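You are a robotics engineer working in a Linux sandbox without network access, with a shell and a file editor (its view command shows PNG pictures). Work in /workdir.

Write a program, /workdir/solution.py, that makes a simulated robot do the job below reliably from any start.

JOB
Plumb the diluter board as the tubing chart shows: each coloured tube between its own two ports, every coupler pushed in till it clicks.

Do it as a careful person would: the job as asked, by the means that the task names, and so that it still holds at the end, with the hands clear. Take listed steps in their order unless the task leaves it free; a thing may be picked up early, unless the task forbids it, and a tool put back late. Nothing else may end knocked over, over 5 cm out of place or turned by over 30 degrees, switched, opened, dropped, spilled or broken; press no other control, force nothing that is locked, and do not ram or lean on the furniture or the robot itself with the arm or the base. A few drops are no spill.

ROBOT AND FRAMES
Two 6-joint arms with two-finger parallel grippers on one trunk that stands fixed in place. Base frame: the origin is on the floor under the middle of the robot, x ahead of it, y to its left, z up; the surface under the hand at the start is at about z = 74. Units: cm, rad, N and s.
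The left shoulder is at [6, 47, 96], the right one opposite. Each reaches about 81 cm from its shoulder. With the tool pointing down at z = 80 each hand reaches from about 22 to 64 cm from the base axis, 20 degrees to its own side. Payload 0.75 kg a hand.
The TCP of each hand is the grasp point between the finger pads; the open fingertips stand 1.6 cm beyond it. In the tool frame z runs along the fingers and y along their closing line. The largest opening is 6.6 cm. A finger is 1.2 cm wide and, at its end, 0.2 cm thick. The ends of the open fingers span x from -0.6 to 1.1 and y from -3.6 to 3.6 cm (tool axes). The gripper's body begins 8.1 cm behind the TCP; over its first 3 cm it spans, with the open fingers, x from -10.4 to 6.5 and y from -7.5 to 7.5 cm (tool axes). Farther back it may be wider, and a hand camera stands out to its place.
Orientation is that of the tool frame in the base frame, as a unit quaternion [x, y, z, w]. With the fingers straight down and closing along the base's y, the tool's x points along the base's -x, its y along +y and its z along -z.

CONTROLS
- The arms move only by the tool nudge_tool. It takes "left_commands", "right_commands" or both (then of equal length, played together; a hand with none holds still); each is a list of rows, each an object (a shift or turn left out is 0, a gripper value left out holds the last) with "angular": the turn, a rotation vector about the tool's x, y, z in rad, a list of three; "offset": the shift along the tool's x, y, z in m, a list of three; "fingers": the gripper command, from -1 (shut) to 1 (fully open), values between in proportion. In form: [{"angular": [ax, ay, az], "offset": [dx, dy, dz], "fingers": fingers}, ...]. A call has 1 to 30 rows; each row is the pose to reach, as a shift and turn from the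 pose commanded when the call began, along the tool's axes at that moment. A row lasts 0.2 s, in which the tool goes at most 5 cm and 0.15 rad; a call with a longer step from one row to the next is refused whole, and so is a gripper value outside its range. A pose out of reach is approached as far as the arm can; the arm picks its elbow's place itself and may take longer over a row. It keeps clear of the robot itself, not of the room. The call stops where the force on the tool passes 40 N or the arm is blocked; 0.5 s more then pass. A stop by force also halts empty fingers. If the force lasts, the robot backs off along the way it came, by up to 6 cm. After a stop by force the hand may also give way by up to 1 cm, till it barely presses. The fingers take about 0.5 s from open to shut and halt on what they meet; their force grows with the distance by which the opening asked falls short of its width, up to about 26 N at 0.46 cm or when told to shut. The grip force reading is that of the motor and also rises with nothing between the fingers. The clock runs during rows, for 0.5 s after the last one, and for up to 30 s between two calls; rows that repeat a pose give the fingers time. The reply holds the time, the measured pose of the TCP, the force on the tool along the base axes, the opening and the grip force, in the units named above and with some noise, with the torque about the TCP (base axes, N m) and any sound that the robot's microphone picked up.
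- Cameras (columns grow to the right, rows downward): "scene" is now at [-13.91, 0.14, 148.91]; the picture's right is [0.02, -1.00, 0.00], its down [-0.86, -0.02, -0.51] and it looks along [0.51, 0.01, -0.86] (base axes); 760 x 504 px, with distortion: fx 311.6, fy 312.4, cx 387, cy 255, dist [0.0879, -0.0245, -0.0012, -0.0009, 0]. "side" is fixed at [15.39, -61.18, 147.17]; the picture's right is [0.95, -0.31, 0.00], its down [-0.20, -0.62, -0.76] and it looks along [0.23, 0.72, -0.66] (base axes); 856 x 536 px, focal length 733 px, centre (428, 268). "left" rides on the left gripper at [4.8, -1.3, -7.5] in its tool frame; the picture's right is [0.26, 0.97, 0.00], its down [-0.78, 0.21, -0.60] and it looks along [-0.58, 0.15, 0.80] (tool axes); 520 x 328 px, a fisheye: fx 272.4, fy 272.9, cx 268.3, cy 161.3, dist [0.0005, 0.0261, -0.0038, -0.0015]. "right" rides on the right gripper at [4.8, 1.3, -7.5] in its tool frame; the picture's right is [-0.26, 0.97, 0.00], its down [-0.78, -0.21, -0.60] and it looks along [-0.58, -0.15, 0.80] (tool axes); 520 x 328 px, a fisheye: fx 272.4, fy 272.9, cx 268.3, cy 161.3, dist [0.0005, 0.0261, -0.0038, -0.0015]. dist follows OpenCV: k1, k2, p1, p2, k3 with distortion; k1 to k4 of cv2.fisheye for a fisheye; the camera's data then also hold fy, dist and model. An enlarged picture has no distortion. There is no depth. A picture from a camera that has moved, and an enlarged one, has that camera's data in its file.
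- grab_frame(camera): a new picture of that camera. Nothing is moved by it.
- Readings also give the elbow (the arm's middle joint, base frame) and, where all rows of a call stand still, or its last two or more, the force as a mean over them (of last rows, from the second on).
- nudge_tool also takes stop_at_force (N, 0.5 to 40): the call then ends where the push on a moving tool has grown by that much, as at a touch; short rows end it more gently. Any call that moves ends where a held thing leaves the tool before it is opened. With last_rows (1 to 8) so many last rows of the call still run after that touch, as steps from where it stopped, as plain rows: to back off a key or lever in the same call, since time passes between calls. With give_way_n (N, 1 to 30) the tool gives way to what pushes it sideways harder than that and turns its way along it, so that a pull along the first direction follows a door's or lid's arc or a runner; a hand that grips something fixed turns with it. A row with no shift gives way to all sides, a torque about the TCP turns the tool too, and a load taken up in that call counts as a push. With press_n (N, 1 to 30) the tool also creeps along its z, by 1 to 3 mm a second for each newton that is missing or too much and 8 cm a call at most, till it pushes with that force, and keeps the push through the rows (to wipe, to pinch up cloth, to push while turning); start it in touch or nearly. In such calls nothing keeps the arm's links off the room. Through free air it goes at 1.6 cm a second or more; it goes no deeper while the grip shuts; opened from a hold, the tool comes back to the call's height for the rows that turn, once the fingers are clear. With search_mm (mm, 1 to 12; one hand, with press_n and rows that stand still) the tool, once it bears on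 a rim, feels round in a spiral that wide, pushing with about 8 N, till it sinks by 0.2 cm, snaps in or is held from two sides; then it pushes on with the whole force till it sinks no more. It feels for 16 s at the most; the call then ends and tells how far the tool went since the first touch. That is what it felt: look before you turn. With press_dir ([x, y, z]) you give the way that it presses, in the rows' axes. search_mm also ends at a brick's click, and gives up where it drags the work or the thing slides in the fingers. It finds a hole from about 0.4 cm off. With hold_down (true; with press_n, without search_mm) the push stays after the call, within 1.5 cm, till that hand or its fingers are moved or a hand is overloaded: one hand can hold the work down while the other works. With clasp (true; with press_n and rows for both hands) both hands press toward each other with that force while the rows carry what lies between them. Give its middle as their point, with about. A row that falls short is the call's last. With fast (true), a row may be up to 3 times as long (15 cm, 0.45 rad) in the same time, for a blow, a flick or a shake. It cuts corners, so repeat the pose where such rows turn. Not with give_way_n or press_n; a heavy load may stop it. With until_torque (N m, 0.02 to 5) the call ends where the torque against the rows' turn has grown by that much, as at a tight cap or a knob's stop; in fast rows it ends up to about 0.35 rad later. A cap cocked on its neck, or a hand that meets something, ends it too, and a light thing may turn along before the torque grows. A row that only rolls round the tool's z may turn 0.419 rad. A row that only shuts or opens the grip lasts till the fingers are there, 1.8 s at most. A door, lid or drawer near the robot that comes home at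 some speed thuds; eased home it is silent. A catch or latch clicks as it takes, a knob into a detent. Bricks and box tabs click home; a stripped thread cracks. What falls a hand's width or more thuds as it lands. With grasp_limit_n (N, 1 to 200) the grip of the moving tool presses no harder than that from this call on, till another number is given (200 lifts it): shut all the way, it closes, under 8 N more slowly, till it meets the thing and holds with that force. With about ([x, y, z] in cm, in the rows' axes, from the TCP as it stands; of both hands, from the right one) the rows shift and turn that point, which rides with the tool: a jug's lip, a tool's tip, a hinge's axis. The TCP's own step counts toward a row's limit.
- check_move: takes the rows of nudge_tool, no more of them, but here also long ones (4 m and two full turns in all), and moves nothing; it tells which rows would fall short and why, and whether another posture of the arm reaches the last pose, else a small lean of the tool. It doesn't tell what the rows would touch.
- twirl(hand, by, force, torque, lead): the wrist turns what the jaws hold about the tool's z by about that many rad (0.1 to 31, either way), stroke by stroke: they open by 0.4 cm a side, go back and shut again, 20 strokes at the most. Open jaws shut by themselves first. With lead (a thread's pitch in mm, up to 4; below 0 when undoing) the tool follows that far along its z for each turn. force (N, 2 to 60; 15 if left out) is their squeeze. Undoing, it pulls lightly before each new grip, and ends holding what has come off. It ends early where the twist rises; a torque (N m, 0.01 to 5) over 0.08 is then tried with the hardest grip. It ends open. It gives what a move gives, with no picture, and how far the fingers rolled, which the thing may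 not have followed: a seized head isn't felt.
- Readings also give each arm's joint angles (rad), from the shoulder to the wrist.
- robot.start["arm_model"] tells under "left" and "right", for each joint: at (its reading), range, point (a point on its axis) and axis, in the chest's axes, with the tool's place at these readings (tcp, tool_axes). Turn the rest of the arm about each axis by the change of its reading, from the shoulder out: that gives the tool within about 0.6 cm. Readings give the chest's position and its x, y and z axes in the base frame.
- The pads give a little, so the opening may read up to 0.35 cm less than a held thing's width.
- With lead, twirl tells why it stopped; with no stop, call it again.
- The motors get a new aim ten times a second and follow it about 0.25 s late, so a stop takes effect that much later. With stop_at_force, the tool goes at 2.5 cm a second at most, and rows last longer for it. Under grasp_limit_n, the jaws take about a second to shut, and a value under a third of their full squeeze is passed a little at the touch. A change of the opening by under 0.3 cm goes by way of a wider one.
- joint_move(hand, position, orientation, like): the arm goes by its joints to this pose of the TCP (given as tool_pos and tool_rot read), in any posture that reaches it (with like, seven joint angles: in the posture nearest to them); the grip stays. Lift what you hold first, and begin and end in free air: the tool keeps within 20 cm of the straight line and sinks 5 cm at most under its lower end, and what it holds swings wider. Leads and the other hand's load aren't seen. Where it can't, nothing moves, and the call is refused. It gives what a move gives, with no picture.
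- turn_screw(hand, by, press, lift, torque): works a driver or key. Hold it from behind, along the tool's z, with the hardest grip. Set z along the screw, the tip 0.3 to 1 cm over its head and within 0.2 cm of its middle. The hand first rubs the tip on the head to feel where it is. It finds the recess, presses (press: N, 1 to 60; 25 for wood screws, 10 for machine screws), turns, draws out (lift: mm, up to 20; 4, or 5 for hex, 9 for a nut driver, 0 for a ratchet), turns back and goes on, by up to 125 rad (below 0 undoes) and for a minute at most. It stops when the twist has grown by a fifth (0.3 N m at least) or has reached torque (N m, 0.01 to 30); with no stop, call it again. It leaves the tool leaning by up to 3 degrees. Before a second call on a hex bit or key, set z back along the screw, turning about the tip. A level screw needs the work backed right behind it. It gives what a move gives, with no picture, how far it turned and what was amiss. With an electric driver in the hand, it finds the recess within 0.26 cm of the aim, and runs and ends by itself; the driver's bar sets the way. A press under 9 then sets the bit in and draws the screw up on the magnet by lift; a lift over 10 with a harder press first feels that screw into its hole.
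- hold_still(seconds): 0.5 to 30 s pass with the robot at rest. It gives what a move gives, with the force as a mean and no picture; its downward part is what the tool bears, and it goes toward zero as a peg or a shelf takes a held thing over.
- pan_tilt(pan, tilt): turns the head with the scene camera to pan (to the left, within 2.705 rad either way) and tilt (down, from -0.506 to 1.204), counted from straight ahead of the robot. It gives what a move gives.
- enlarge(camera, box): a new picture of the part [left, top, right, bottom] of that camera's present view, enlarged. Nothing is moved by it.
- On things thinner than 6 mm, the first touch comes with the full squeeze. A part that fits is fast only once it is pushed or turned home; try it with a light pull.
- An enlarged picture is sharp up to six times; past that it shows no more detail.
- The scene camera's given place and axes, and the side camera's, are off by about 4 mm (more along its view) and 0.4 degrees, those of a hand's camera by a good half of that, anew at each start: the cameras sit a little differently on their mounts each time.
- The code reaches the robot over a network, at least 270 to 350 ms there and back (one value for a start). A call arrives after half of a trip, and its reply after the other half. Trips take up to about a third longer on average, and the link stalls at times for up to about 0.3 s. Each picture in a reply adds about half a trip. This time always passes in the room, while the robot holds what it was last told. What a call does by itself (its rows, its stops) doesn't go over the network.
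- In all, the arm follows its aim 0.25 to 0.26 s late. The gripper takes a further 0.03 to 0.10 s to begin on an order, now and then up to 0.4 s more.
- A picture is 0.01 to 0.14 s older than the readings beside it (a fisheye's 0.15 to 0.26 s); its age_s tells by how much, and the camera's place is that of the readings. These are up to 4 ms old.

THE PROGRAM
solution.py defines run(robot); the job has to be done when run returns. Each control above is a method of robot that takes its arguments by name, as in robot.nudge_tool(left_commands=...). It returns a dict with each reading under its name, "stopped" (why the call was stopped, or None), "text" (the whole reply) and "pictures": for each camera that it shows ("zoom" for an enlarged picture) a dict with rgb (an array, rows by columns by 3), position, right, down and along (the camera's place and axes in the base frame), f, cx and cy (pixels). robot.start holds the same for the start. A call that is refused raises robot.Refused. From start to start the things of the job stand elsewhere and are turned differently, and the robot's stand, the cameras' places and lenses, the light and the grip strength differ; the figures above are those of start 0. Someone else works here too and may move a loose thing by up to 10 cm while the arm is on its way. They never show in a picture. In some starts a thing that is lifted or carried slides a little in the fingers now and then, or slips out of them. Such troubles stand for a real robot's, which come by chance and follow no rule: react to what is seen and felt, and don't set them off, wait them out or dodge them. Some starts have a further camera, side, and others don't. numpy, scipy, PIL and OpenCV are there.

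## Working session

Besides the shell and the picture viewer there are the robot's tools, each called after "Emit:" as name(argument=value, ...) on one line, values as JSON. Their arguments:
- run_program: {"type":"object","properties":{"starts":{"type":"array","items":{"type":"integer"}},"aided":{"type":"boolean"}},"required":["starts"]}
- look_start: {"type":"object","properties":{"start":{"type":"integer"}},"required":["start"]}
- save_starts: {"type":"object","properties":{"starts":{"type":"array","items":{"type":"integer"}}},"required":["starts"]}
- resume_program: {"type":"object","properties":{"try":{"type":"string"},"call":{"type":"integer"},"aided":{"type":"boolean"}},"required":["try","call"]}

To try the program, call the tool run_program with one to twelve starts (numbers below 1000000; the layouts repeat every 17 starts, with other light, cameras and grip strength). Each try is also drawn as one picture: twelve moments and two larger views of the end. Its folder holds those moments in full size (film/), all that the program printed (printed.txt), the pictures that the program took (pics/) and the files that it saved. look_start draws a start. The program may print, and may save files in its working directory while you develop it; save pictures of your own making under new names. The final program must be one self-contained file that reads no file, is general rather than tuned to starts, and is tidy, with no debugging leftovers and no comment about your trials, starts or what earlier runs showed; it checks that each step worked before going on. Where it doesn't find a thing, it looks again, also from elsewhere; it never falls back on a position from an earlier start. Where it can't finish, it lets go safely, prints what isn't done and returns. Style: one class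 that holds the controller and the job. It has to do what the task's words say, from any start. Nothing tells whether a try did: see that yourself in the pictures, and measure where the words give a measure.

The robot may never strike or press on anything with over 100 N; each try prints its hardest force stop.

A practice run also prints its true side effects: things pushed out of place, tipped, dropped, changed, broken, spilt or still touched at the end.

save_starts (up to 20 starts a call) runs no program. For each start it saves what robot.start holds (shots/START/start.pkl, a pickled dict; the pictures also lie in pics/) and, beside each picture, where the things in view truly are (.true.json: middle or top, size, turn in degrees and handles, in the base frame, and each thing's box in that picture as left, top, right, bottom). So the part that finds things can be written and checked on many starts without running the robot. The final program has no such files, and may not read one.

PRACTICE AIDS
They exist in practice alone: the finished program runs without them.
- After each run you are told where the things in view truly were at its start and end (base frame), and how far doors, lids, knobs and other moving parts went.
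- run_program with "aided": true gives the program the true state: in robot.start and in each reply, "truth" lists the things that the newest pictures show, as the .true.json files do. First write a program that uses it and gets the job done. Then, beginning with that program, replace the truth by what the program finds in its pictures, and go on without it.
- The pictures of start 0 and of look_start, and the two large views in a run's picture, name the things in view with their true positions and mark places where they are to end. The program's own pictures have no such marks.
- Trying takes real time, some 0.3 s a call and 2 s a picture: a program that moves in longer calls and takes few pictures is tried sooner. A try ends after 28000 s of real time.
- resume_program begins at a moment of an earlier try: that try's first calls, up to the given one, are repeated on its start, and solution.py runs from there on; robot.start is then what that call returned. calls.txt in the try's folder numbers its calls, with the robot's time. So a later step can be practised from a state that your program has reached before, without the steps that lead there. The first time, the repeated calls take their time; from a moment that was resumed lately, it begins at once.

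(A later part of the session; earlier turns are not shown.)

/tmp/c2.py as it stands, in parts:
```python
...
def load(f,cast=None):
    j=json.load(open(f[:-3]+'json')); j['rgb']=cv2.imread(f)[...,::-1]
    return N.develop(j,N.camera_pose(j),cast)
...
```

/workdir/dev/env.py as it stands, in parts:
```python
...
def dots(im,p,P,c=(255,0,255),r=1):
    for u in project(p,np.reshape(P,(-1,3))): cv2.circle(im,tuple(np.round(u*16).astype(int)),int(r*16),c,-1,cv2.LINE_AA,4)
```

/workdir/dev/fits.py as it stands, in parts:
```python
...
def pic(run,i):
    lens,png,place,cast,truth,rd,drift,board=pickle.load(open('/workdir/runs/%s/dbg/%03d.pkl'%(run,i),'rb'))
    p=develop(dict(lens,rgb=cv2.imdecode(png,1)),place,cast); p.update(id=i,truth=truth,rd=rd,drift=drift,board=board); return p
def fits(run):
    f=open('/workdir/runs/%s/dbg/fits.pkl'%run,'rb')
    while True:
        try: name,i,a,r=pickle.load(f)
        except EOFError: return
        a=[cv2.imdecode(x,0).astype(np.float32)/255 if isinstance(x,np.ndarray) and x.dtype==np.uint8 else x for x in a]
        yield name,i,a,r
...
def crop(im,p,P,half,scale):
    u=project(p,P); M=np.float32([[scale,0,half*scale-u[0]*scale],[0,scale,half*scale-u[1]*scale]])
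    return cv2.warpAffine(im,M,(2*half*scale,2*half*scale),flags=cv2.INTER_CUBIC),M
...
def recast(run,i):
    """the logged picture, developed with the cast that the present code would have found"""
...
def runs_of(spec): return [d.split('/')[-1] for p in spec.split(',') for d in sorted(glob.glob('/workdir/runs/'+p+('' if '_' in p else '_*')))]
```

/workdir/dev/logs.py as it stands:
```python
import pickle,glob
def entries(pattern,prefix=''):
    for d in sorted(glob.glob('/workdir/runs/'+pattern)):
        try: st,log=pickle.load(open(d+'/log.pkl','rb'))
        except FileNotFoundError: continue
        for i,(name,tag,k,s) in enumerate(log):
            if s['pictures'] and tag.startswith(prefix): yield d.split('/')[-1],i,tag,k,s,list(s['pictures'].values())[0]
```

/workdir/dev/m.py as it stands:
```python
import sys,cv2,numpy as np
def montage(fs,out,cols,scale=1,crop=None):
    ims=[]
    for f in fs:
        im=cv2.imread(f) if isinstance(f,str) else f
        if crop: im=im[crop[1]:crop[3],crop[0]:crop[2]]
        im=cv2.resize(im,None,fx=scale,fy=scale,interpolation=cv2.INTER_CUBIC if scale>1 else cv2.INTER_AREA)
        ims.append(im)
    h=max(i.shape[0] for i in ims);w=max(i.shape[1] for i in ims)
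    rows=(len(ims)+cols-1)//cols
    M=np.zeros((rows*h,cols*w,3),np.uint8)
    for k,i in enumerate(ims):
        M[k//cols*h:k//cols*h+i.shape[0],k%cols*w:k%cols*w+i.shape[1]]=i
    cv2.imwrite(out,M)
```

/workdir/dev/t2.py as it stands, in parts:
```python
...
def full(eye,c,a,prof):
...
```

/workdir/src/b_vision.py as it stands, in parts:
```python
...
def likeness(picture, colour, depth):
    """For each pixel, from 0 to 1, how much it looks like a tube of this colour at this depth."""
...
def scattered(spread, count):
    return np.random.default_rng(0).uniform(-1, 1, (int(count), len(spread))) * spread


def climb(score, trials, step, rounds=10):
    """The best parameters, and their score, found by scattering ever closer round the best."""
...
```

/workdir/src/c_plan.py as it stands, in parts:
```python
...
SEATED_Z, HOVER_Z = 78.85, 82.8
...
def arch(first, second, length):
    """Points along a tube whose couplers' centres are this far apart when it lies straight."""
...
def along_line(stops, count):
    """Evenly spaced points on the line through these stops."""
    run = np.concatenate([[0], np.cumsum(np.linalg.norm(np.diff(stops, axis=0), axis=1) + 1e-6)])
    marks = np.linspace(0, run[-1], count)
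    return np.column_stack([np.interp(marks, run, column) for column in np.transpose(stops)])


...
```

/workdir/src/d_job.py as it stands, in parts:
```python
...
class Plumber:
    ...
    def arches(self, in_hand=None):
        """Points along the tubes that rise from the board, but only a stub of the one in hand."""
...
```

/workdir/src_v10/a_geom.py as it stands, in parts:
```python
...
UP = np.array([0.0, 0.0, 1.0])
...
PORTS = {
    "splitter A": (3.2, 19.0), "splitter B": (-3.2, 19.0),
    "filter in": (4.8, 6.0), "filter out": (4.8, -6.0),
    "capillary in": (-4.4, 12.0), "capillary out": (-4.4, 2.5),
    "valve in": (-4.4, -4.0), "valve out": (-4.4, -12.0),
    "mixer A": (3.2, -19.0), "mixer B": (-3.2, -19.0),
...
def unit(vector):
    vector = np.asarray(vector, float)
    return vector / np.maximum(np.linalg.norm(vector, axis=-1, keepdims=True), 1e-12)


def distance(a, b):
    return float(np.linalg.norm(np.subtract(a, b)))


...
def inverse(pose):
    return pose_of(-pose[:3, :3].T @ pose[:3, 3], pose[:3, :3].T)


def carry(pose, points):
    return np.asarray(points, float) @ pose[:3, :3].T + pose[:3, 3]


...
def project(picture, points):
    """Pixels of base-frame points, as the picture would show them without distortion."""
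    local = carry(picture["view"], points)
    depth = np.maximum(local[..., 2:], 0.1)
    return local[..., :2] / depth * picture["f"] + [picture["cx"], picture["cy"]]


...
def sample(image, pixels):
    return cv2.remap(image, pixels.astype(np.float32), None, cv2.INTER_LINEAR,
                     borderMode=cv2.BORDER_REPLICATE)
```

```bash
cd /workdir; cat dev/tail.py; echo ------; cat dev/c7.py; echo -----; cat dev/st.py; echo ----; cat dev/fits.py; echo ----; cat dev/vv.py; cat dev/drop.py; ls; ls tries 2>/dev/null | tail -5
```

```text
# ================================================================ DEV TAIL
import os, pickle, time, traceback
np.set_printoptions(precision=2, suppress=True, linewidth=220)
os.makedirs('dbg', exist_ok=True)
_TR = open('trace.txt', 'w'); _S = {'depth': 0, 'P': None, 'n': 0, 'pic': 0}
def note(*a):
    P = _S['P']; t = P.readings['t'] if P is not None and hasattr(P, 'readings') else 0
    print('%6.1f #%-3d' % (t, _S['n']), '  ' * _S['depth'] + ' '.join(fmt(x) for x in a), file=_TR, flush=True)
def fmt(x):
    if isinstance(x, np.ndarray):
        if x.shape == (4, 4): return '<%s z%s>' % (fmt(x[:3, 3]), fmt(x[:3, 2]))
        if x.size > 12: return 'arr%s' % (x.shape,)
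        return '[' + ' '.join('%.2f' % v for v in x.ravel()) + ']'
    if isinstance(x, (float, np.floating)): return '%.2f' % x
    if isinstance(x, dict) and 'cost' in x:
        if x['cost'] == np.inf: return 'NOPLAN'
        B = lambda p: '%.0f,%.0f' % tuple(carry(inverse(_S['P'].board), carry(p, x['held'][0]))[:2])
        return 'PLAN %.1f %s a%.0f %s>%s h%.0f' % (x['cost'], x['hand'][0] + (' neck%.0f' % neck_of(x['held']) if neck_of(x['held']) > 1 else ''), np.degrees(angle_between(x['held'][1], UP)), B(x['start']), x['port'] or B(x['final']), np.degrees(heading_of(x['final'][:3, 2])))
    if isinstance(x, dict): return 'pic%d' % x['id'] if 'id' in x else '{' + ', '.join('%s:%s' % (k, fmt(v)) for k, v in x.items()) + '}'
    if isinstance(x, (list, tuple)): return '[%d items]' % len(x) if len(x) > 7 else '(' + ', '.join(fmt(v) for v in x) + ')'
    return str(x)
def _bgr(p): return np.ascontiguousarray((np.clip(p['rgb'] / max(0.3, np.percentile(p['rgb'], 99)), 0, 1) ** 0.85 * 255).astype(np.uint8)[..., ::-1])
def _dots(im, p, P, c=(255, 0, 255), r=1.3):
    for u in project(p, np.reshape(P, (-1, 3))): cv2.circle(im, tuple(np.round(np.clip(u, -9999, 9999) * 16).astype(int)), int(r * 16), c, -1, cv2.LINE_AA, 4)
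def _draw(p, P, c=(255, 0, 255), text=''):
    im = p.setdefault('im', None)
    if im is None: im = p['im'] = _bgr(p); p['ln'] = 0; cv2.putText(im, str(p['id']), (4, im.shape[0] - 8), 0, 0.9, (0, 255, 255), 2)
    _dots(im, p, P, c); p['ln'] += 1
    cv2.putText(im, text, (4, 22 * p['ln']), 0, 0.7, c, 2)
    cv2.imwrite('dbg/%03d.jpg' % p['id'], im)
_develop = develop
def develop(shot, place, cast=None):
    p = _develop(shot, place, cast); _S['pic'] += 1; p['id'] = _S['pic']
    P = _S['P']
    pickle.dump(({k: shot[k] for k in ('f', 'cx', 'cy')}, cv2.imencode('.png', shot['rgb'])[1], place, p['cast'], P.readings.get('truth'),
                 {k: v for k, v in P.readings.items() if k not in ('pictures', 'truth', 'arm_model')}, dict(P.drift), P.board), open('dbg/%03d.pkl' % p['id'], 'wb'))
    _draw(p, np.zeros((0, 3)))
    return p
def _keep(name, p, a, r):
    with open('dbg/fits.pkl', 'ab') as f: pickle.dump((name, p['id'], [cv2.imencode('.png', (x * 255).astype(np.uint8))[1] if isinstance(x, np.ndarray) and x.size > 9999 else x for x in a], r), f)
_fc, _fp, _ff = fit_coupler, fit_port, fit_fingers
def fit_coupler(p, *a):
    r = _fc(p, *a); note('fit_coupler', p, a[0], 'at', r[0], 'd', r[0] - a[1], 'ax', r[1], 'deg', np.degrees(angle_between(r[1], a[2])), 'm', r[2], r[3])
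    _draw(p, silhouette(p['eye'], r[0], r[1], True)[0], text='c %.2f %.2f' % r[2:4]); _keep('coupler', p, a, r); return r
_ft = fit_tube
def fit_tube(p, *a):
    r = _ft(p, *a); _keep('tube', p, a, r); _draw(p, a[1] + np.outer(np.linspace(-1.5, 1.5, 9), a[2]), (0, 0, 255))
    note('fit_tube', p, a[0], *(('at', r[0], 'd', r[0] - a[1], 'ax', r[1]) if r else ('NONE',)))
    if r: _draw(p, r[0] + np.outer(np.linspace(-1.5, 1.5, 9), r[1]), text='tube')
    return r
def fit_port(p, *a):
    r = _fp(p, *a); _keep('port', p, a, r)
    if r is None: note('fit_port', p, 'NONE'); _draw(p, a[0] + circle(0.1, 8), (0, 0, 255), 'no port'); return r
    note('fit_port', p, 'd', r[0] - a[0], 'n', r[1])
    _draw(p, r[0] + circle(RING_RADIUS, 24) @ axes(r[1], [1, 0, 0]).T, (0, 255, 0), 'p'); return r
def fit_fingers(p, tool, opening):
    r = _ff(p, tool, opening); note('fit_fingers', p, r)
    back = np.linspace(0, 1.6, 8)
    _draw(p, carry(tool, np.concatenate([finger_points(opening, s, back, *e) for s in (1, -1) for e in ((1, 1), (-1, 0))]) + r[0]), (255, 255, 0), 'f %.2f' % r[1]); _keep('fingers', p, (tool, opening), r); return r
def _trace(name, args=True):
    f = getattr(Plumber, name, None)
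    if f is None: return
    def g(self, *a, **k):
        _S['P'] = self; note('>', name, *(a if args else a[:1]), *([k] if k else [])); _S['depth'] += 1; t0 = time.process_time()
        try: r = f(self, *a, **k)
        finally: _S['depth'] -= 1
        note('<', name, r, '(%.1fs cpu)' % (time.process_time() - t0)); return r
    setattr(Plumber, name, g)
for _n in ('find_board_and_chart calibrate approach pick search find_port line_up plug push_home let_go advance put_down deliver').split(): _trace(_n)
_call = Plumber.call
def call(self, control, **k):
    _S['P'] = self
    with open('states.pkl', 'ab') as f: pickle.dump((_S['n'], {a: ({x: y for x, y in b.items() if x not in ('pictures', 'truth', 'arm_model')} if a == 'readings' else b) for a, b in self.__dict__.items() if a not in ('robot', 'lenses', 'scene_look', 'overview')}), f)
    r = _call(self, control, **k); _S['n'] += 1
    with open('calls.pkl', 'ab') as f: pickle.dump((control, k, {a: b for a, b in r.items() if a != 'pictures'}), f)
    if not os.path.exists('lenses.pkl'): pickle.dump(self.lenses, open('lenses.pkl', 'wb'))
    extra = [l for l in r['text'].split('\n') if any(w in l for w in ('heard', 'reach', 'short', 'felt', 'sank', 'touch', 'left the', 'slid', 'search', 'spiral'))]
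    if r.get('stopped') or extra: note('!!', control, r.get('stopped'), ' | '.join(extra)[:400])
    return r
Plumber.call = call
_drive = Plumber.drive
def drive(self, hand, targets, opening=None, loads=0):
    r = _drive(self, hand, targets, opening, loads); g = shifted(tool_at(hand, targets[-1]), -self.drift[hand]); t = self.tool(hand)
    note('push' if np.ndim(loads) else 'drive', hand[0], len(targets), 'to', g[:3, 3], 'err', t[:3, 3] - g[:3, 3], 'dq', ((self.joints(hand, t) - targets[-1]) * 1e3).round().astype(int).tolist(), 'w', self.opening(hand), 'F', np.array(self.readings[hand + '_contact_force']).round().astype(int).tolist(), '' if r else 'STOPPED')
    return r
Plumber.drive = drive
_sp = Plumber.sight_port
def sight_port(self, hand, colour, port, *a):
    ok, r = _sp(self, hand, colour, port, *a); t = self.tool(hand); c, x = self.held
    s = 'held %s a%.1f y%.1f' % (fmt(c), np.degrees(np.arctan2(x[0], x[2])), np.degrees(x[1]))
    if r: F = axes(r[1], t[:3, 2]); s = 'tip-port(fwd,left,up) %s tilt %s ' % (fmt((self.tip(hand) - r[0]) @ F), fmt(np.degrees((t[:3, :3] @ x) @ F)[:2])) + s
    note('SIGHT', s, '' if ok else 'LOST'); return ok, r
Plumber.sight_port = sight_port
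_grip = Plumber.grip
def grip(self, hand, opening, **k):
    r = _grip(self, hand, opening, **k); note('grip', hand[0], opening, '->', self.opening(hand), self.readings[hand + '_finger_force']); return r
Plumber.grip = grip
_survey = Plumber.survey
def survey(self, *a, **k):
    looks = []; sl = self.scene_look
    self.scene_look = lambda *b: looks.append(sl(*b)) or looks[-1]
    before = dict(self.seated)
    try: r = _survey(self, *a, **k)
    finally: del self.scene_look
    if before != self.seated: note('!! UNSEATED', str(set(before) - set(self.seated)))
    T = self.readings.get('truth') or []
    for col, cs in self.loose.items():
        for c in cs:
            _draw(looks[-1], silhouette(looks[-1]['eye'], *c, True)[0])
            ts = [np.array(t['centre']) - c[0] for t in T if t['name'] == col + ' coupler']
            note('  seen', col, looks[-1], c[0], c[1], 'true-seen', min(ts, key=np.linalg.norm) if ts else None)
    return r
Plumber.survey = survey
def run(robot):
    if 'RESUME' in globals():
        d = '/workdir/runs/%s/' % RESUME[0]; P = Plumber.__new__(Plumber); P.robot = robot; _S['n'] = RESUME[1]
        if os.path.exists(d + 'states.pkl'):
            P.lenses = pickle.load(open(d + 'lenses.pkl', 'rb')); f = open(d + 'states.pkl', 'rb')
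            while True:
                n, st = pickle.load(f)
                if n == RESUME[1]: break
            P.misses = dict.fromkeys(COLOURS, 0); P.__dict__.update(st); P.readings.update(robot.start)
        else:
            P.readings = dict(robot.start); P.lenses = {}; P.drift = {h: np.zeros(3) for h in SIDE}; P.lead = {h: np.zeros(6) for h in SIDE}; P.seated = {}
    else: P = Plumber(robot)
    _S['P'] = P
    try: (DEV_RUN(P) if 'DEV_RUN' in globals() else P.run())
    except Exception:
        note(traceback.format_exc()); print(traceback.format_exc()[-600:])
    note('END seated', P.seated); print('t=%.0f calls=%d pics=%d' % (P.readings['t'], _S['n'], _S['pic']))
------
exec(open('/workdir/dev/st.py').read())
for n in (165,492,562,590):
    P=state('033_start68004',n); P.failures=[]; t0=time.time(); c=P.loose['green']
    o=P.plan_shifting('green',c,True); print(n,c,show(P,o),time.time()-t0)
    if o['cost']<np.inf: print('   neck',neck_of(o['held']),'start',o['start'][:3,3],o['start'][:3,2],o['start'][:3,0],'final',o['final'][:3,3],o['final'][:3,2],len(o['path']))
    cur=arch((P.anchor('green'),-UP),c[0],P.length['green']); print(P.length['green'],cur[[12,15,17,19]])
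-----
exec(open('/workdir/dev/env.py').read())
def state(run,n):
    d='/workdir/runs/%s/'%run; P=Plumber.__new__(Plumber); f=open(d+'states.pkl','rb')
    while True:
        k,st=pickle.load(f)
        if k==n: break
    P.lenses=pickle.load(open(d+'lenses.pkl','rb'))
    class R: start=dict(st['readings'],pictures=P.lenses)
    P.__init__(R()); P.__dict__.update(st); return P
def B(P,p): return carry(inverse(P.board),p)
def show(P,o):
    if o['cost']==np.inf: return 'NOPLAN'
    b=lambda p:'%.0f,%.0f'%tuple(B(P,carry(p,o['held'][0]))[:2])
    return '%.1f %s a%.0f %s>%s h%.0f'%(o['cost'],o['hand'][0],np.degrees(angle_between(o['held'][1],UP)),b(o['start']),o['port'] or b(o['final']),np.degrees(heading_of(o['final'][:3,2])))
----
exec(open('/workdir/dev/j1.py').read().split("if __name__")[0])
def pic(run,i):
    lens,png,place,cast,truth,rd,drift,board=pickle.load(open('/workdir/runs/%s/dbg/%03d.pkl'%(run,i),'rb'))
    p=develop(dict(lens,rgb=cv2.imdecode(png,1)),place,cast); p.update(id=i,truth=truth,rd=rd,drift=drift,board=board); return p
def fits(run):
    f=open('/workdir/runs/%s/dbg/fits.pkl'%run,'rb')
    while True:
        try: name,i,a,r=pickle.load(f)
        except EOFError: return
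        a=[cv2.imdecode(x,0).astype(np.float32)/255 if isinstance(x,np.ndarray) and x.dtype==np.uint8 else x for x in a]
        yield name,i,a,r
def toolof(p):
    h=min(SIDE,key=lambda h:distance(p['rd'][h+'_tool_pos'],p['eye'])); return h,shifted(T(p['rd'],h),-p['drift'][h])
def crop(im,p,P,half,scale):
    u=project(p,P); M=np.float32([[scale,0,half*scale-u[0]*scale],[0,scale,half*scale-u[1]*scale]])
    return cv2.warpAffine(im,M,(2*half*scale,2*half*scale),flags=cv2.INTER_CUBIC),M
_CAST={}
def recast(run,i):
    """the logged picture, developed with the cast that the present code would have found"""
    if run not in _CAST:
        c=_CAST[run]={}
        for f in sorted(glob.glob('/workdir/runs/%s/dbg/[0-9]*.pkl'%run))[:14]:
            lens,png,place,cast,truth,rd,drift,board=pickle.load(open(f,'rb'))
            h='scene' if place[2,3]>140 else min(SIDE,key=lambda h:distance(rd[h+'_tool_pos'],place[:3,3]))
            if h not in c: c[h]=grey_cast(cv2.imdecode(png,1))
    lens,png,place,cast,truth,rd,drift,board=pickle.load(open('/workdir/runs/%s/dbg/%03d.pkl'%(run,i),'rb'))
    h='scene' if place[2,3]>140 else min(SIDE,key=lambda h:distance(rd[h+'_tool_pos'],place[:3,3]))
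    p=develop(dict(lens,rgb=cv2.imdecode(png,1)),place,_CAST[run].get(h,cast)); p.update(id=i,truth=truth,rd=rd,drift=drift,board=board); return p
def runs_of(spec): return [d.split('/')[-1] for p in spec.split(',') for d in sorted(glob.glob('/workdir/runs/'+p+('' if '_' in p else '_*')))]
----
import sys; sys.path.insert(0,'/workdir/dev')
from m import montage
import cv2
# vv.py cols size run:ids run:ids ...
cols=int(sys.argv[1]); size=int(sys.argv[2]); ims=[]
for a in sys.argv[3:]:
    run,spec=a.split(':'); ids=[]
    for p in spec.split(','):
        a,*b=p.split('-'); ids+=range(int(a),int((b or [a])[0])+1)
    for i in ids:
        im=cv2.imread('/workdir/runs/%s/dbg/%03d.jpg'%(run,i))
        if im is not None:
            im=cv2.resize(im,None,fx=size/max(im.shape),fy=size/max(im.shape),interpolation=cv2.INTER_AREA)
            cv2.putText(im,run[-2:],(im.shape[1]-30,14),0,0.5,(0,255,255),1); ims.append(im)
montage(ims,'/workdir/view/a.png',cols)

# ---- dev: simulated drops
_D = {'rng': None, 'in': False, 'done': {}}
_deliver0, _follow0 = Plumber.deliver, Plumber.follow
def deliver(self, hand, colour, other):
    if _D['rng'] is None: _D['rng'] = np.random.default_rng(int(abs(self.board[0, 3] * 1e4)) + SEED)
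    key = (colour, len(self.open_ports(colour)))
    _D['in'] = key not in _D['done'] and _D['rng'].random() < PDROP
    _D['done'][key] = 1
    try: return _deliver0(self, hand, colour, other)
    finally: _D['in'] = False
def follow(self, hand, path, opening=None):
    if _D['in']:
        _D['in'] = False
        k = max(2, int(len(path) * min(1, _D['rng'].uniform(0.25, 1.15))))
        _follow0(self, hand, path[:k])
        note('!! DROP at', '%.0f,%.0f,%.0f' % tuple(carry(inverse(self.board), carry(self.tool(hand), self.held[0]))), '%d/%d' % (k, len(path)))
        self.grip(hand, 3.0); self.call('hold_still', seconds=1.0)
        self.held = (self.held[0] * 0 + FINGER_CORNER, self.held[1])
        return False
    return _follow0(self, hand, path, opening)
Plumber.deliver, Plumber.follow = deliver, follow
SEED, PDROP = 2, 0.25
__pycache__
dev
pics
runs
shots
solution.py
src
src_v1
src_v10
src_v2
src_v3
src_v4
src_v5
src_v6
src_v7
src_v8
src_v9
start0
view
```

```bash
cd /workdir; python dev/vv.py 2 900 033_start68004:55,166,184; ls runs/033_start68004 runs/033_start68004/film; python dev/s.py 033_start68004 0 2000 'advance|seen green|STOPPED|put_down|< plug|< pick' | cut -c1-220 | head -90
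```

```text
runs/033_start68004:
calls.pkl
calls.txt
dbg
film
film.png
lenses.pkl
pics
printed.txt
solution.py
states.pkl
trace.txt

runs/033_start68004/film:
00_0s.png
01_37s.png
02_107s.png
03_168s.png
04_249s.png
05_361s.png
06_572s.png
07_800s.png
08_990s.png
09_1177s.png
10_1456s.png
11_1634s.png
===== 033_start68004
43.7 #19 seen green pic7 [31.71 -7.00 74.74] [0.15 -0.99 -0.00] true-seen [0.39 -0.50 -0.04]
43.7 #19 seen green pic7 [27.94 19.37 74.74] [-0.12 0.99 -0.00] true-seen [0.16 -0.17 -0.04]
43.7 #19 > advance blue PLAN 11.6 l a70 -23,10>-23,22 h93
80.0 #30 < pick True 
80.0 #30 > put_down left blue [29.95 -17.78 74.74]
89.7 #31 < put_down None 
98.0 #34 < advance None 
98.0 #35 seen green pic12 [26.80 19.13 74.74] [-0.25 0.97 -0.00] true-seen [0.10 -0.23 -0.04]
98.0 #35 seen green pic12 [31.76 -7.00 74.74] [0.15 -0.99 -0.00] true-seen [0.34 -0.50 -0.04]
98.0 #35 > advance blue PLAN 3.2 l a52 -21,22>splitter A h-80
121.5 #45 < pick True 
157.6 #64 < plug True 
169.7 #68 < advance None 
169.7 #69 seen green pic23 [31.72 -6.98 74.74] [0.10 -1.00 -0.00] true-seen [0.38 -0.42 -0.04]
169.7 #69 seen green pic23 [26.88 19.15 74.74] [-0.25 0.97 -0.00] true-seen [0.12 -0.15 -0.04]
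169.7 #69 > advance blue PLAN 2.7 l a52 -11,3>filter in h10
191.8 #79 < pick True 
211.2 #90 < plug True 
220.8 #93 < advance None 
220.8 #94 seen green pic32 [31.73 -6.99 74.74] [0.10 -0.99 -0.00] true-seen [0.37 -0.41 -0.04]
220.8 #94 seen green pic32 [26.88 19.14 74.74] [-0.25 0.97 -0.00] true-seen [0.12 -0.14 -0.04]
220.8 #94 > advance green PLAN 5.3 l a52 -24,18>valve in h-90
271.9 #110 < pick True 
271.9 #110 > put_down right green [25.52 18.95 74.74]
282.7 #111 < put_down None 
291.7 #114 < advance None 
291.7 #115 seen green pic38 [31.89 2.74 74.74] [-0.11 0.99 -0.00] true-seen [0.31 -0.24 -0.04]
291.7 #115 seen green pic38 [35.74 -23.36 74.86] [0.28 -0.93 -0.24] true-seen [0.76 -0.84 -0.16]
291.7 #115 > advance green PLAN 5.3 r a52 -14,-25>valve in h90
309.1 #123 < pick True 
325.7 #132 < plug False 
325.7 #132 > put_down right green [31.89 2.74 74.74]
341.4 #134 < put_down None 
349.8 #137 < advance None 
349.8 #138 seen green pic46 [35.39 -29.17 74.74] [0.37 -0.93 -0.00] true-seen [0.71 -0.83 -0.04]
349.8 #138 seen green pic46 [39.47 -3.59 74.74] [0.20 0.98 -0.00] true-seen [0.63 -0.41 -0.04]
349.8 #138 > advance green PLAN 9.3 r a52 -15,-31>filter out h80
376.1 #147 < pick True 
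403.7 #160 < plug True 
414.9 #164 < advance None 
414.9 #165 seen green pic55 [52.56 5.01 77.19] [-0.06 0.04 -1.00] true-seen [0.44 -0.11 -0.39]
414.9 #165 > advance green PLAN 5.2 l a52 2,4>valve in h-20
432.2 #174 < pick False 
444.3 #178 < advance None 
444.3 #179 seen green pic61 [52.56 5.01 77.19] [-0.06 0.04 -1.00] true-seen [0.44 -0.11 -0.39]
444.3 #179 > advance green PLAN 7.4 l a52 2,4>valve in h-20
461.2 #188 < pick False 
473.3 #192 < advance None 
473.3 #193 seen green pic67 [52.53 5.01 77.19] [-0.06 0.04 -1.00] true-seen [0.47 -0.11 -0.39]
473.3 #193 > advance green PLAN 14.7 l a52 2,4>valve in h-20
487.3 #199 < pick False 
499.6 #203 < advance None 
499.6 #204 seen green pic71 [52.61 5.01 77.19] [0.06 0.04 -1.00] true-seen [0.39 -0.11 -0.39]
499.6 #204 > advance green PLAN 20.6 l a70 2,4>-13,-6 h-0
524.7 #211 < advance None 
524.7 #212 seen green pic74 [52.55 5.01 77.19] [-0.06 0.04 -1.00] true-seen [0.45 -0.11 -0.39]
524.7 #212 > advance green PLAN 16.6 r a52 2,4>-13,-6 h-0
558.5 #223 drive l 8 to [53.30 5.18 78.83] err [0.26 -0.48 5.50] dq (2, -110, 46, 3, 8, 1) w 2.73 F (5, -3, 1) STOPPED
558.5 #223 < pick False 
569.0 #227 < advance None 
569.0 #228 seen green pic78 [52.61 5.02 77.19] [0.05 0.04 -1.00] true-seen [0.39 -0.12 -0.39]
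569.0 #228 > advance green PLAN 22.0 l a52 2,4>-12,-0 h-20
607.8 #239 < advance None 
607.8 #240 seen green pic82 [52.57 5.01 77.19] [-0.06 0.04 -1.00] true-seen [0.43 -0.11 -0.39]
607.8 #240 > advance green PLAN 16.6 r a52 2,4>-13,-6 h-0
625.0 #244 < advance None 
625.0 #245 seen green pic84 [52.60 5.02 77.19] [0.05 0.05 -1.00] true-seen [0.40 -0.12 -0.39]
625.0 #245 > advance green PLAN 21.5 l a52 2,4>-12,-0 h-20
650.1 #251 < advance None 
650.1 #252 seen green pic87 [52.56 5.01 77.19] [-0.06 0.04 -1.00] true-seen [0.44 -0.11 -0.39]
650.1 #252 > advance black PLAN 7.6 r a90 -28,-21>-19,-25 h-79
679.2 #262 < pick True 
679.2 #262 > put_down right black [23.59 18.19 74.74]
688.1 #263 < put_down None 
696.8 #266 < advance None 
696.8 #267 seen green pic92 [52.56 5.01 77.19] [-0.06 0.04 -1.00] true-seen [0.44 -0.11 -0.39]
696.8 #267 > advance black PLAN 2.0 r a52 -18,-31>mixer A h80
713.8 #275 < pick True 
746.6 #291 < plug True 
758.0 #295 < advance None 
758.0 #296 seen green pic101 [52.54 5.01 77.19] [-0.06 0.04 -1.00] true-seen [0.46 -0.11 -0.39]
758.0 #296 > advance black PLAN 5.2 l a52 -15,-0>capillary out h-80
774.4 #304 < pick False 
784.9 #307 < advance None 
784.9 #308 seen green pic106 [52.56 5.02 77.19] [-0.06 0.04 -1.00] true-seen [0.44 -0.12 -0.39]
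784.9 #308 > advance black PLAN 1.2 l a52 -18,2>capillary out h-80
816.2 #320 < pick True 
855.8 #343 < plug True 
866.5 #347 < advance None 
```

View /workdir/view/a.png

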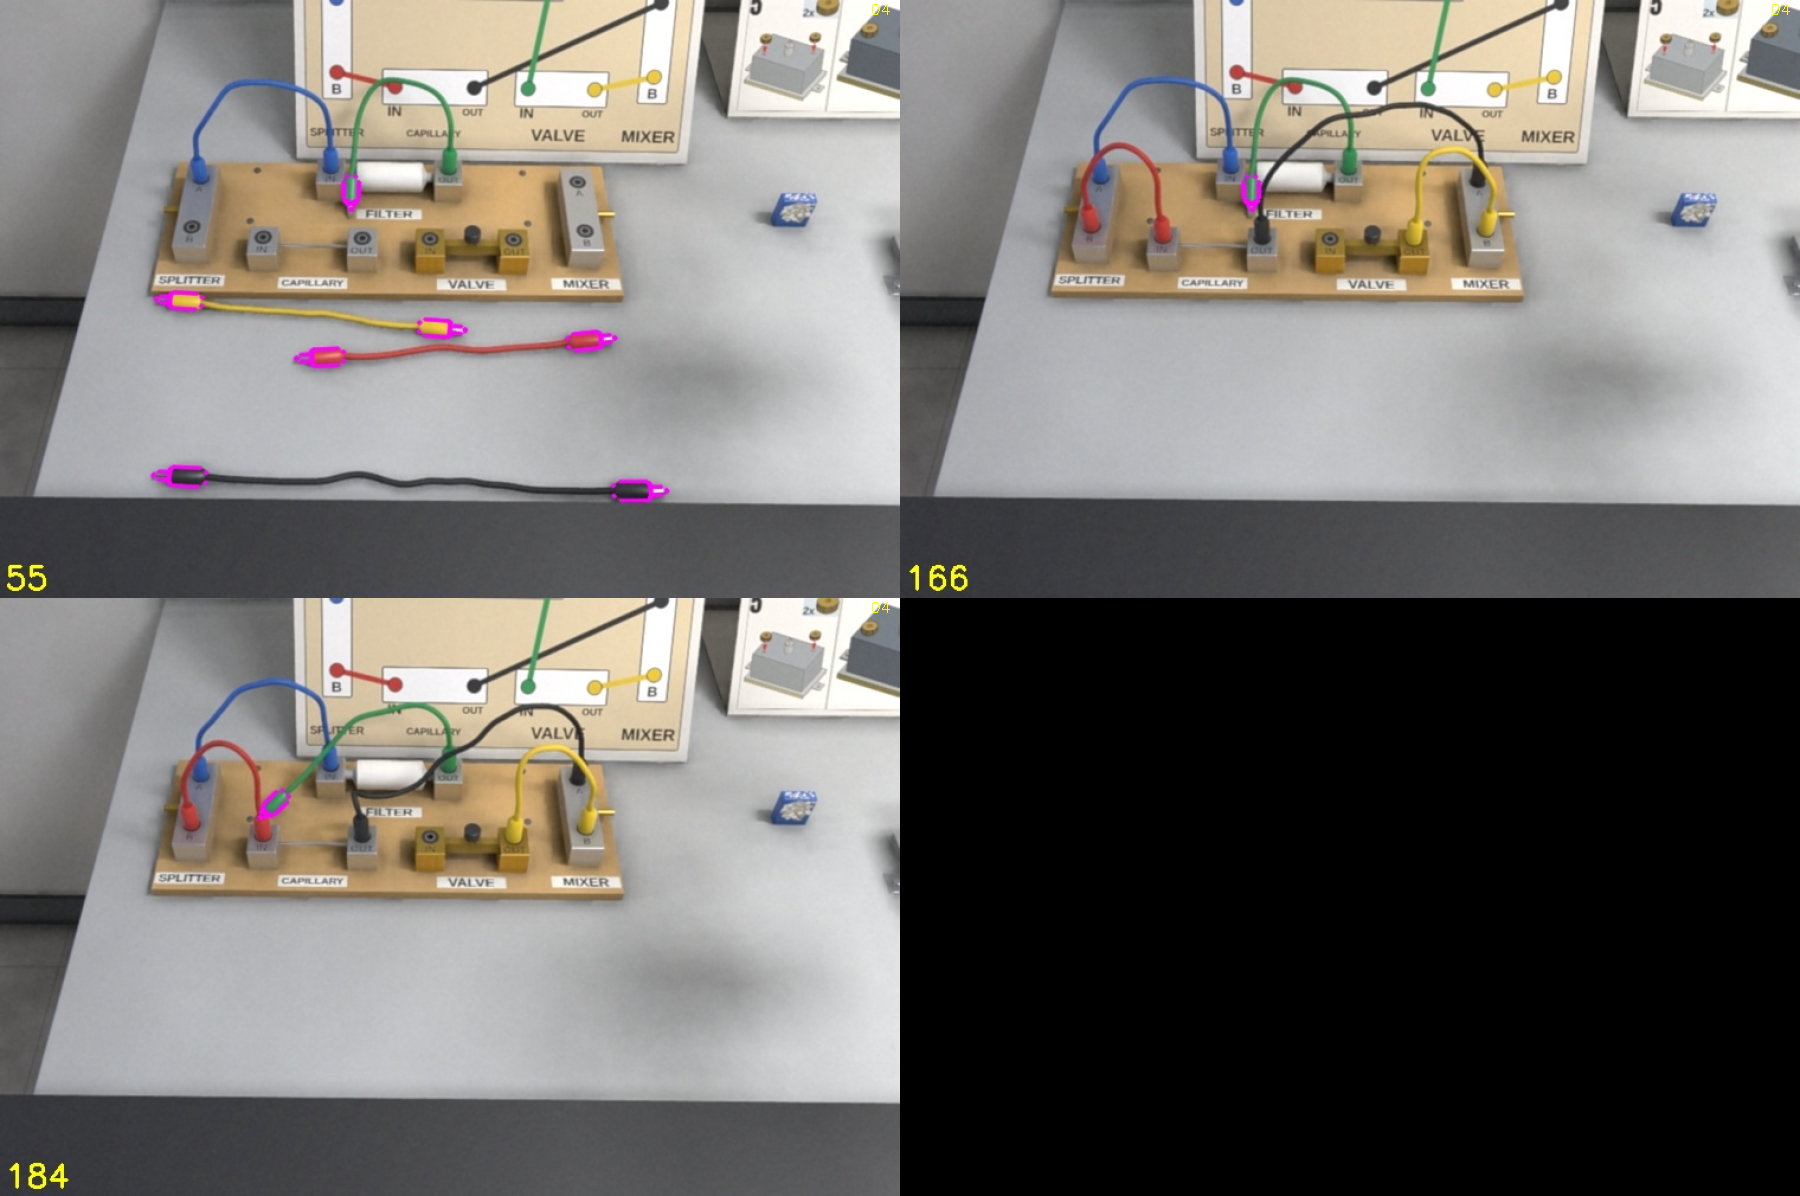

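```bash
cd /workdir; cat dev/env.py; cat > dev/c8.py <<'EOF'
exec(open('/workdir/dev/fits.py').read())
p=recast('033_start68004',55)
for t in p['truth']:
    if 'green' in t['name']: print(t)
import re
n=0
for r in runs_of('0'+'2[0-9],033'):
    tr='/workdir/runs/%s/trace.txt'%r
    if os.path.exists(tr) and 'true-seen [' in open(tr).read(): n+=1; print(r,end=' ')
print(n)
EOF
python dev/c8.py
```

```text
import sys,glob,time,pickle; sys.path.insert(0,'/workdir/dev')
for f in sorted(glob.glob('/workdir/src/*.py')): exec(compile(open(f).read(),f,'exec'))
from logs import *
from m import montage
np.set_printoptions(precision=2, suppress=True, linewidth=200)
def T(s,h): return pose_of(s[h+'_tool_pos'],Rotation.from_quat(s[h+'_tool_rot']).as_matrix())
def bgr(p): return np.ascontiguousarray((np.clip(p['rgb']/max(0.3,np.percentile(p['rgb'],99)),0,1)**0.85*255).astype(np.uint8)[...,::-1])
def dots(im,p,P,c=(255,0,255),r=1):
    for u in project(p,np.reshape(P,(-1,3))): cv2.circle(im,tuple(np.round(u*16).astype(int)),int(r*16),c,-1,cv2.LINE_AA,4)
{'name': 'green tube', 'centre': [58.3, 0.2, 83.1], 'corners': [[54.5, 4.9, 78.1], [55.9, -5.1, 80.7], [59.0, -3.4, 85.7], [60.4, 3.4, 83.5]], 'top_z': 85.8}
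{'name': 'green coupler', 'centre': [53.0, 4.9, 76.8], 'size': [1.5, 1.5, 4.2], 'yaw': -22.0, 'tilt': 48, 'foot_top_z': [74.7, 78.9]}
{'name': 'green coupler', 'centre': [55.8, -5.0, 78.7], 'size': [1.5, 1.5, 4.2], 'yaw': -171.0, 'tilt': 1, 'foot_top_z': [76.6, 80.8]}Traceback (most recent call last):
  File "/workdir/dev/c8.py", line 9, in <module>
    if os.path.exists(tr) and 'true-seen [' in open(tr).read(): n+=1; print(r,end=' ')
       ^^
NameError: name 'os' is not defined. Did you forget to import 'os'?
```

```bash
cd /workdir; cat > dev/c8.py <<'EOF'
import os,re
exec(open('/workdir/dev/fits.py').read())
# collect anchored-tube cases from aided logged runs
cases=[]
for r in runs_of('0'+'2[0-9],033,01[0-9]'):
    d='/workdir/runs/%s/'%r
    if not (os.path.exists(d+'trace.txt') and os.path.exists(d+'states.pkl')): continue
    tr=open(d+'trace.txt').read()
    if 'true-seen [' not in tr: continue
    seen={}
    for m in re.finditer(r'#(\d+)\s+seen (\w+) pic(\d+) \[([^\]]*)\] \[([^\]]*)\]',tr):
        seen.setdefault((int(m[1]),m[2],int(m[3])),[]).append((np.array(m[4].split(),float),unit(np.array(m[5].split(),float))))
    want={k[0] for k,v in seen.items() if len(v)==1}
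    sts={}; f=open(d+'states.pkl','rb')
    while True:
        try: k,st=pickle.load(f)
        except Exception: break
        if k in want: sts[k]=st
    last=None
    for (n,col,i),v in seen.items():
        if len(v)!=1 or n not in sts: continue
        st=sts[n]; ports=[q for q in st['chart'][col] if q in st['seated']]
        if len(ports)!=1: continue
        if last is not None and last[0]==col and distance(last[1],v[0][0])<0.5: continue
        last=(col,v[0][0])
        cases.append((r,n,col,i,carry(st['board'],[*PORTS[ports[0]],SEATED_Z]),v[0],st['length'][col],st['board']))
pickle.dump(cases,open('/workdir/dev/arches.pkl','wb')); print(len(cases), len({c[0] for c in cases}))
EOF
python dev/c8.py
```

```text
382 55
```

```bash
cd /workdir; cat > dev/c9.py <<'EOF'
import os,re
exec(open('/workdir/dev/fits.py').read())
from multiprocessing import Pool
cv2.setNumThreads(1)
cases=pickle.load(open('/workdir/dev/arches.pkl','rb'))
def fit_arch(picture, like, curve):
    """This guess at a tube's course, bent so as to lie on the tube and keep its length."""
    share = np.linspace(0, np.pi, len(curve))
    modes = np.column_stack([np.sin(share) ** PW, 0.4 * np.sin(share) * np.sin(2 * share)])

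    def bent(trials):
        return curve + modes @ trials.reshape(-1, 2, 3)

    def lengths(curves):
        return np.linalg.norm(np.diff(curves, axis=-2), axis=-1).sum(axis=-1)

    def score(blur):
        image = cv2.GaussianBlur(like, (0, 0), blur)
        image /= image.max()+1e-6
        return lambda trials: (
            sample(image, project(picture, bent(trials))).mean(axis=1)
            - KL * (lengths(bent(trials)) - lengths(curve)) ** 2 - KP * (trials ** 2).sum(axis=1))
    best, _ = climb(score(5), scattered([7, 7, 7, 3, 3, 3], 5000), np.full(6, 1.0))
    best, m = climb(score(2), best[None], np.full(6, 0.5))
    return bent(best)[0], m
PW,KL,KP=map(float,sys.argv[1:4])
def dense(c): return along_line(c,300)
def one(k):
    r,n,col,i,anchor,cp,L,board=cases[k]
    try: p=recast(r,i)
    except Exception as e: return None
    t=[t for t in p['truth'] or [] if t['name']==col+' tube']
    if not t: return None
    ends=[np.array(u['centre']) for u in p['truth'] if u['name']==col+' coupler']
    if len(ends)<2: return None
    off=min((e-anchor for e in ends),key=np.linalg.norm)
    pts=np.array(t[0]['corners'])-off
    pts=[q for q in pts if min(distance(q+off,e) for e in ends)>3]
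    if not pts: return None
    c0=arch((anchor,-UP),cp,L)
    t0=time.time()
    c1,m=fit_arch(p,likeness(p,col,distance(anchor,p['eye'])),c0)
    e=[max(np.linalg.norm(dense(c)-q,axis=1).min() for q in pts) for c in (c0,c1)]
    onb=carry(inverse(board),cp[0])[0]>-8.7
    return k,e[0],e[1],m,onb,time.time()-t0,c0,c1,pts
if __name__=='__main__':
    with Pool(os.cpu_count()) as P: R=[x for x in P.map(one,range(0,len(cases)),8) if x]
    A=np.array([x[:6] for x in R],float)
    for nm,s in (('all',A[:,0]>=0),('on board',A[:,4]>0)):
        print(nm,s.sum(),'model',np.percentile(A[s,1],[50,75,90,97]),'fit',np.percentile(A[s,2],[50,75,90,97]),'t',A[s,5].mean())
    pickle.dump(R,open('/tmp/arch.pkl','wb'))
    print([(cases[x[0]][0][-6:],cases[x[0]][3],round(x[1],1),round(x[2],1)) for x in R if '68004' in cases[x[0]][0]])
EOF
nproc; time python dev/c9.py 1 0.01 0.002
```

```text
2
all 85 model [ 0.28  0.9   9.83 10.69] fit [ 0.25  0.78 10.7  10.7 ] t 0.02836903964771944
on board 55 model [ 0.55  6.66 10.38 10.69] fit [ 0.35  8.41 10.7  10.7 ] t 0.026192760467529295
[('t68004', 55, np.float64(6.7), np.float64(8.4)), ('t68004', 106, np.float64(6.7), np.float64(8.4)), ('t68004', 119, np.float64(6.6), np.float64(8.4)), ('t68004', 141, np.float64(6.7), np.float64(8.4)), ('t68004', 165, np.float64(6.7), np.float64(8.4)), ('t68004', 184, np.float64(1.2), np.float64(0.2)), ('t68004', 191, np.float64(1.7), np.float64(1.0))]
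real	0m11.655s
user	0m19.814s
sys	0m1.462s
```

```bash
cd /workdir; cat > dev/c10.py <<'EOF'
exec(open('/workdir/dev/fits.py').read())
cases=pickle.load(open('/workdir/dev/arches.pkl','rb')); R=pickle.load(open('/tmp/arch.pkl','rb'))
R=sorted(R,key=lambda x:-x[2]); ims=[]; seen=set()
for k,e0,e1,m,onb,t,c0,c1,pts in R:
    r,n,col,i,anchor,cp,L,board=cases[k]
    if (r,col) in seen: continue
    seen.add((r,col))
    p=recast(r,i); im=bgr(p); dots(im,p,c0,(255,0,0),1.5); dots(im,p,c1,(255,0,255),1.5); dots(im,p,pts,(0,0,255),3)
    c,M=crop(im,p,c0[12]-4*UP,150,1); cv2.putText(c,'%s %d %.1f %.1f L%.0f'%(r[-8:],i,e0,e1,L),(2,14),0,0.5,(0,255,255),1); ims.append(c)
    print(r,i,col,round(e0,1),round(e1,1),L,c0[12],c1[12],pts)
    if len(ims)>=12: break
montage(ims,'/workdir/view/a.png',4)
EOF
python dev/c10.py
```

```text
016_start7 143 yellow 10.8 12.0 24.72065982651418 [ 43.36 -13.04  85.72] [ 40.01 -11.02  85.07] [array([ 39.55, -22.5 ,  81.05])]
033_start68004 165 green 6.7 8.4 26.63662133498786 [54.15 -0.09 89.11] [47.54  0.27 84.47] [array([58.33, -3.24, 85.85]), array([59.73,  3.56, 83.65])]
015_start12 149 green 0.9 0.5 26.728515826412494 [45.23  1.22 86.09] [47.79  1.63 86.23] [array([51.6 , -2.6 , 83.55]), array([51.5 , -1.8 , 84.55])]
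020_start4 215 red 0.9 0.5 24.976279217995376 [40.27 18.75 83.5 ] [40.44 17.43 83.15] [array([46.3 , 19.35, 82.35])]
020_start7 25 blue 0.4 0.4 29.57105913367019 [46.7  14.33 85.83] [46.9  13.22 85.94] [array([52.48, 19.42, 82.85])]
026_start106 26 blue 0.3 0.4 30.22300818298772 [49.92 16.23 87.5 ] [49.74 14.82 87.83] [array([54.6 , 20.64, 82.85])]
016_start7 24 green 0.3 0.3 26.520246419828265 [40.34 -7.73 86.5 ] [41.08 -8.18 86.65] [array([44.95, -3.5 , 82.85])]
016_start7 60 blue 0.2 0.3 29.580196931431193 [48.67 12.45 86.92] [48.99 11.08 87.08] [array([52.43, 19.5 , 82.15])]
016_start8 116 yellow 0.2 0.2 25.02008629273068 [ 50.93 -17.89  85.33] [ 50.65 -17.47  85.27] [array([ 53.  , -23.35,  82.15])]
027_start127 88 black 0.2 0.2 38.03888075819853 [47.47 -9.38 86.23] [ 46.44 -10.83  86.66] [array([51.22, -2.45, 82.15])]
020_start7 46 green 0.2 0.2 26.531952364982214 [42.93 -8.98 85.69] [42.97 -9.56 85.77] [array([44.94, -3.6 , 82.15])]
026_start110 124 red 0.2 0.2 24.94221473718521 [50.89  9.92 85.36] [50.93  9.75 85.27] [array([53.85, 14.85, 82.25])]
```

View /workdir/view/a.png

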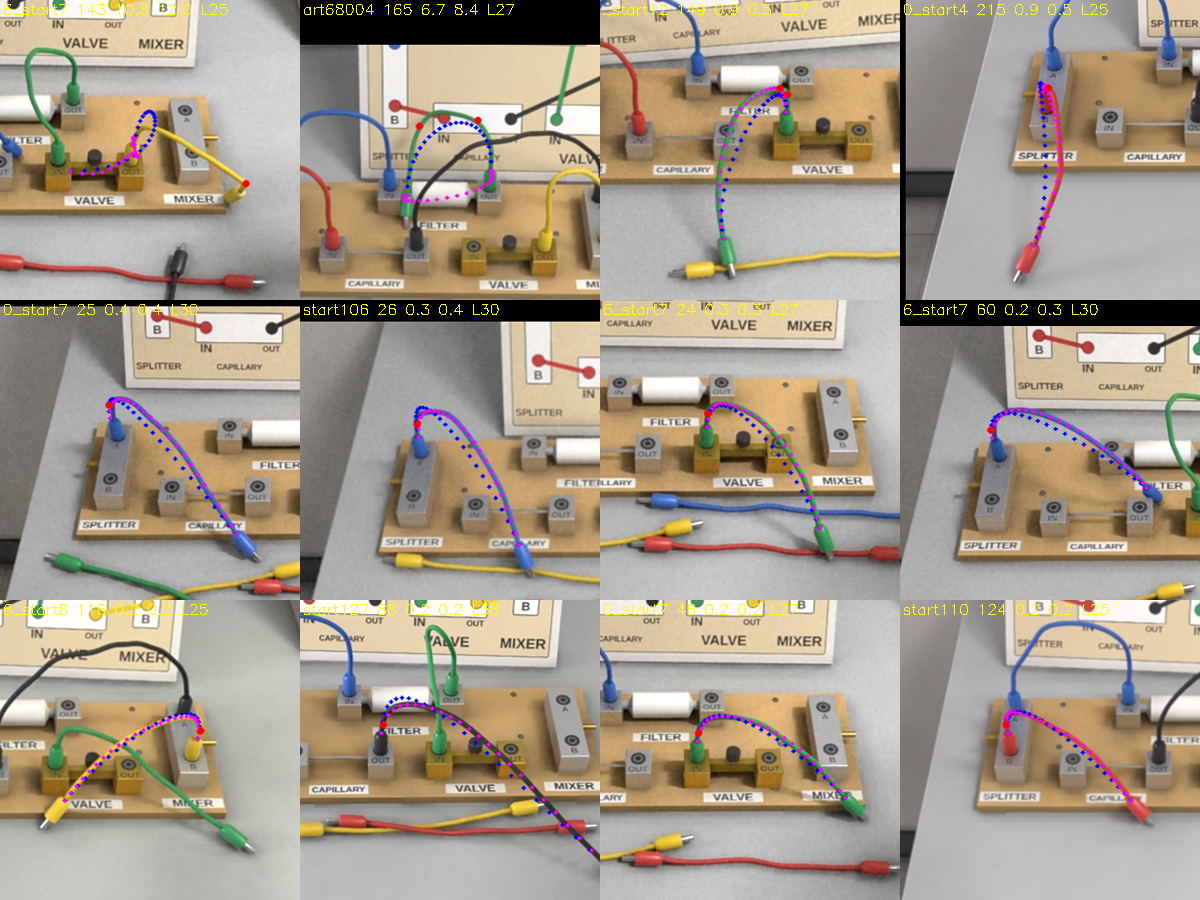

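```bash
cd /workdir; grep -l "draw_out\|pull" dev/*.py; for f in $(grep -l "draw_out\|pull" dev/[e-t]*.py | grep -v solution | head -6); do echo "== $f"; cat $f | head -40; done; ls runs | sed 's/_.*//' | uniq -c | tr '\n' ' '; grep -l "draw_out" src_v*/d_job.py
```

```text
dev/solution_028.py
dev/solution_031.py
      1 002       1 003       1 004       1 005       1 006       1 007       1 008       1 009       8 010       4 011       2 012       4 013       1 014       4 015       6 016       1 017       4 018       9 019       8 020       1 021       1 022       1 023       1 024       1 025      12 026      12 027      12 028      12 029       1 030      12 031      12 032       2 033 src_v10/d_job.py
src_v7/d_job.py
src_v8/d_job.py
src_v9/d_job.py
```

```bash
cd /workdir; for d in runs/00[1-9]_* runs/01[0-4]_*; do n=$(grep -c -i "pull" $d/solution.py 2>/dev/null); [ "$n" != "0" ] && echo $d $n $(wc -l < $d/printed.txt); done | head -30; grep -rh "heard" runs/*/trace.txt | sed 's/.*heard/heard/' | cut -c1-90 | sort | uniq -c | sort -rn | head
```

```text
    535 heard: snap
      8 heard: snap | stopped in row 10 (left hand): it sank and bears again, or is held from two 
      2 heard: snap | stopped in row 10 (right hand): it sank and bears again, or is held from two
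      2 heard: pop
```

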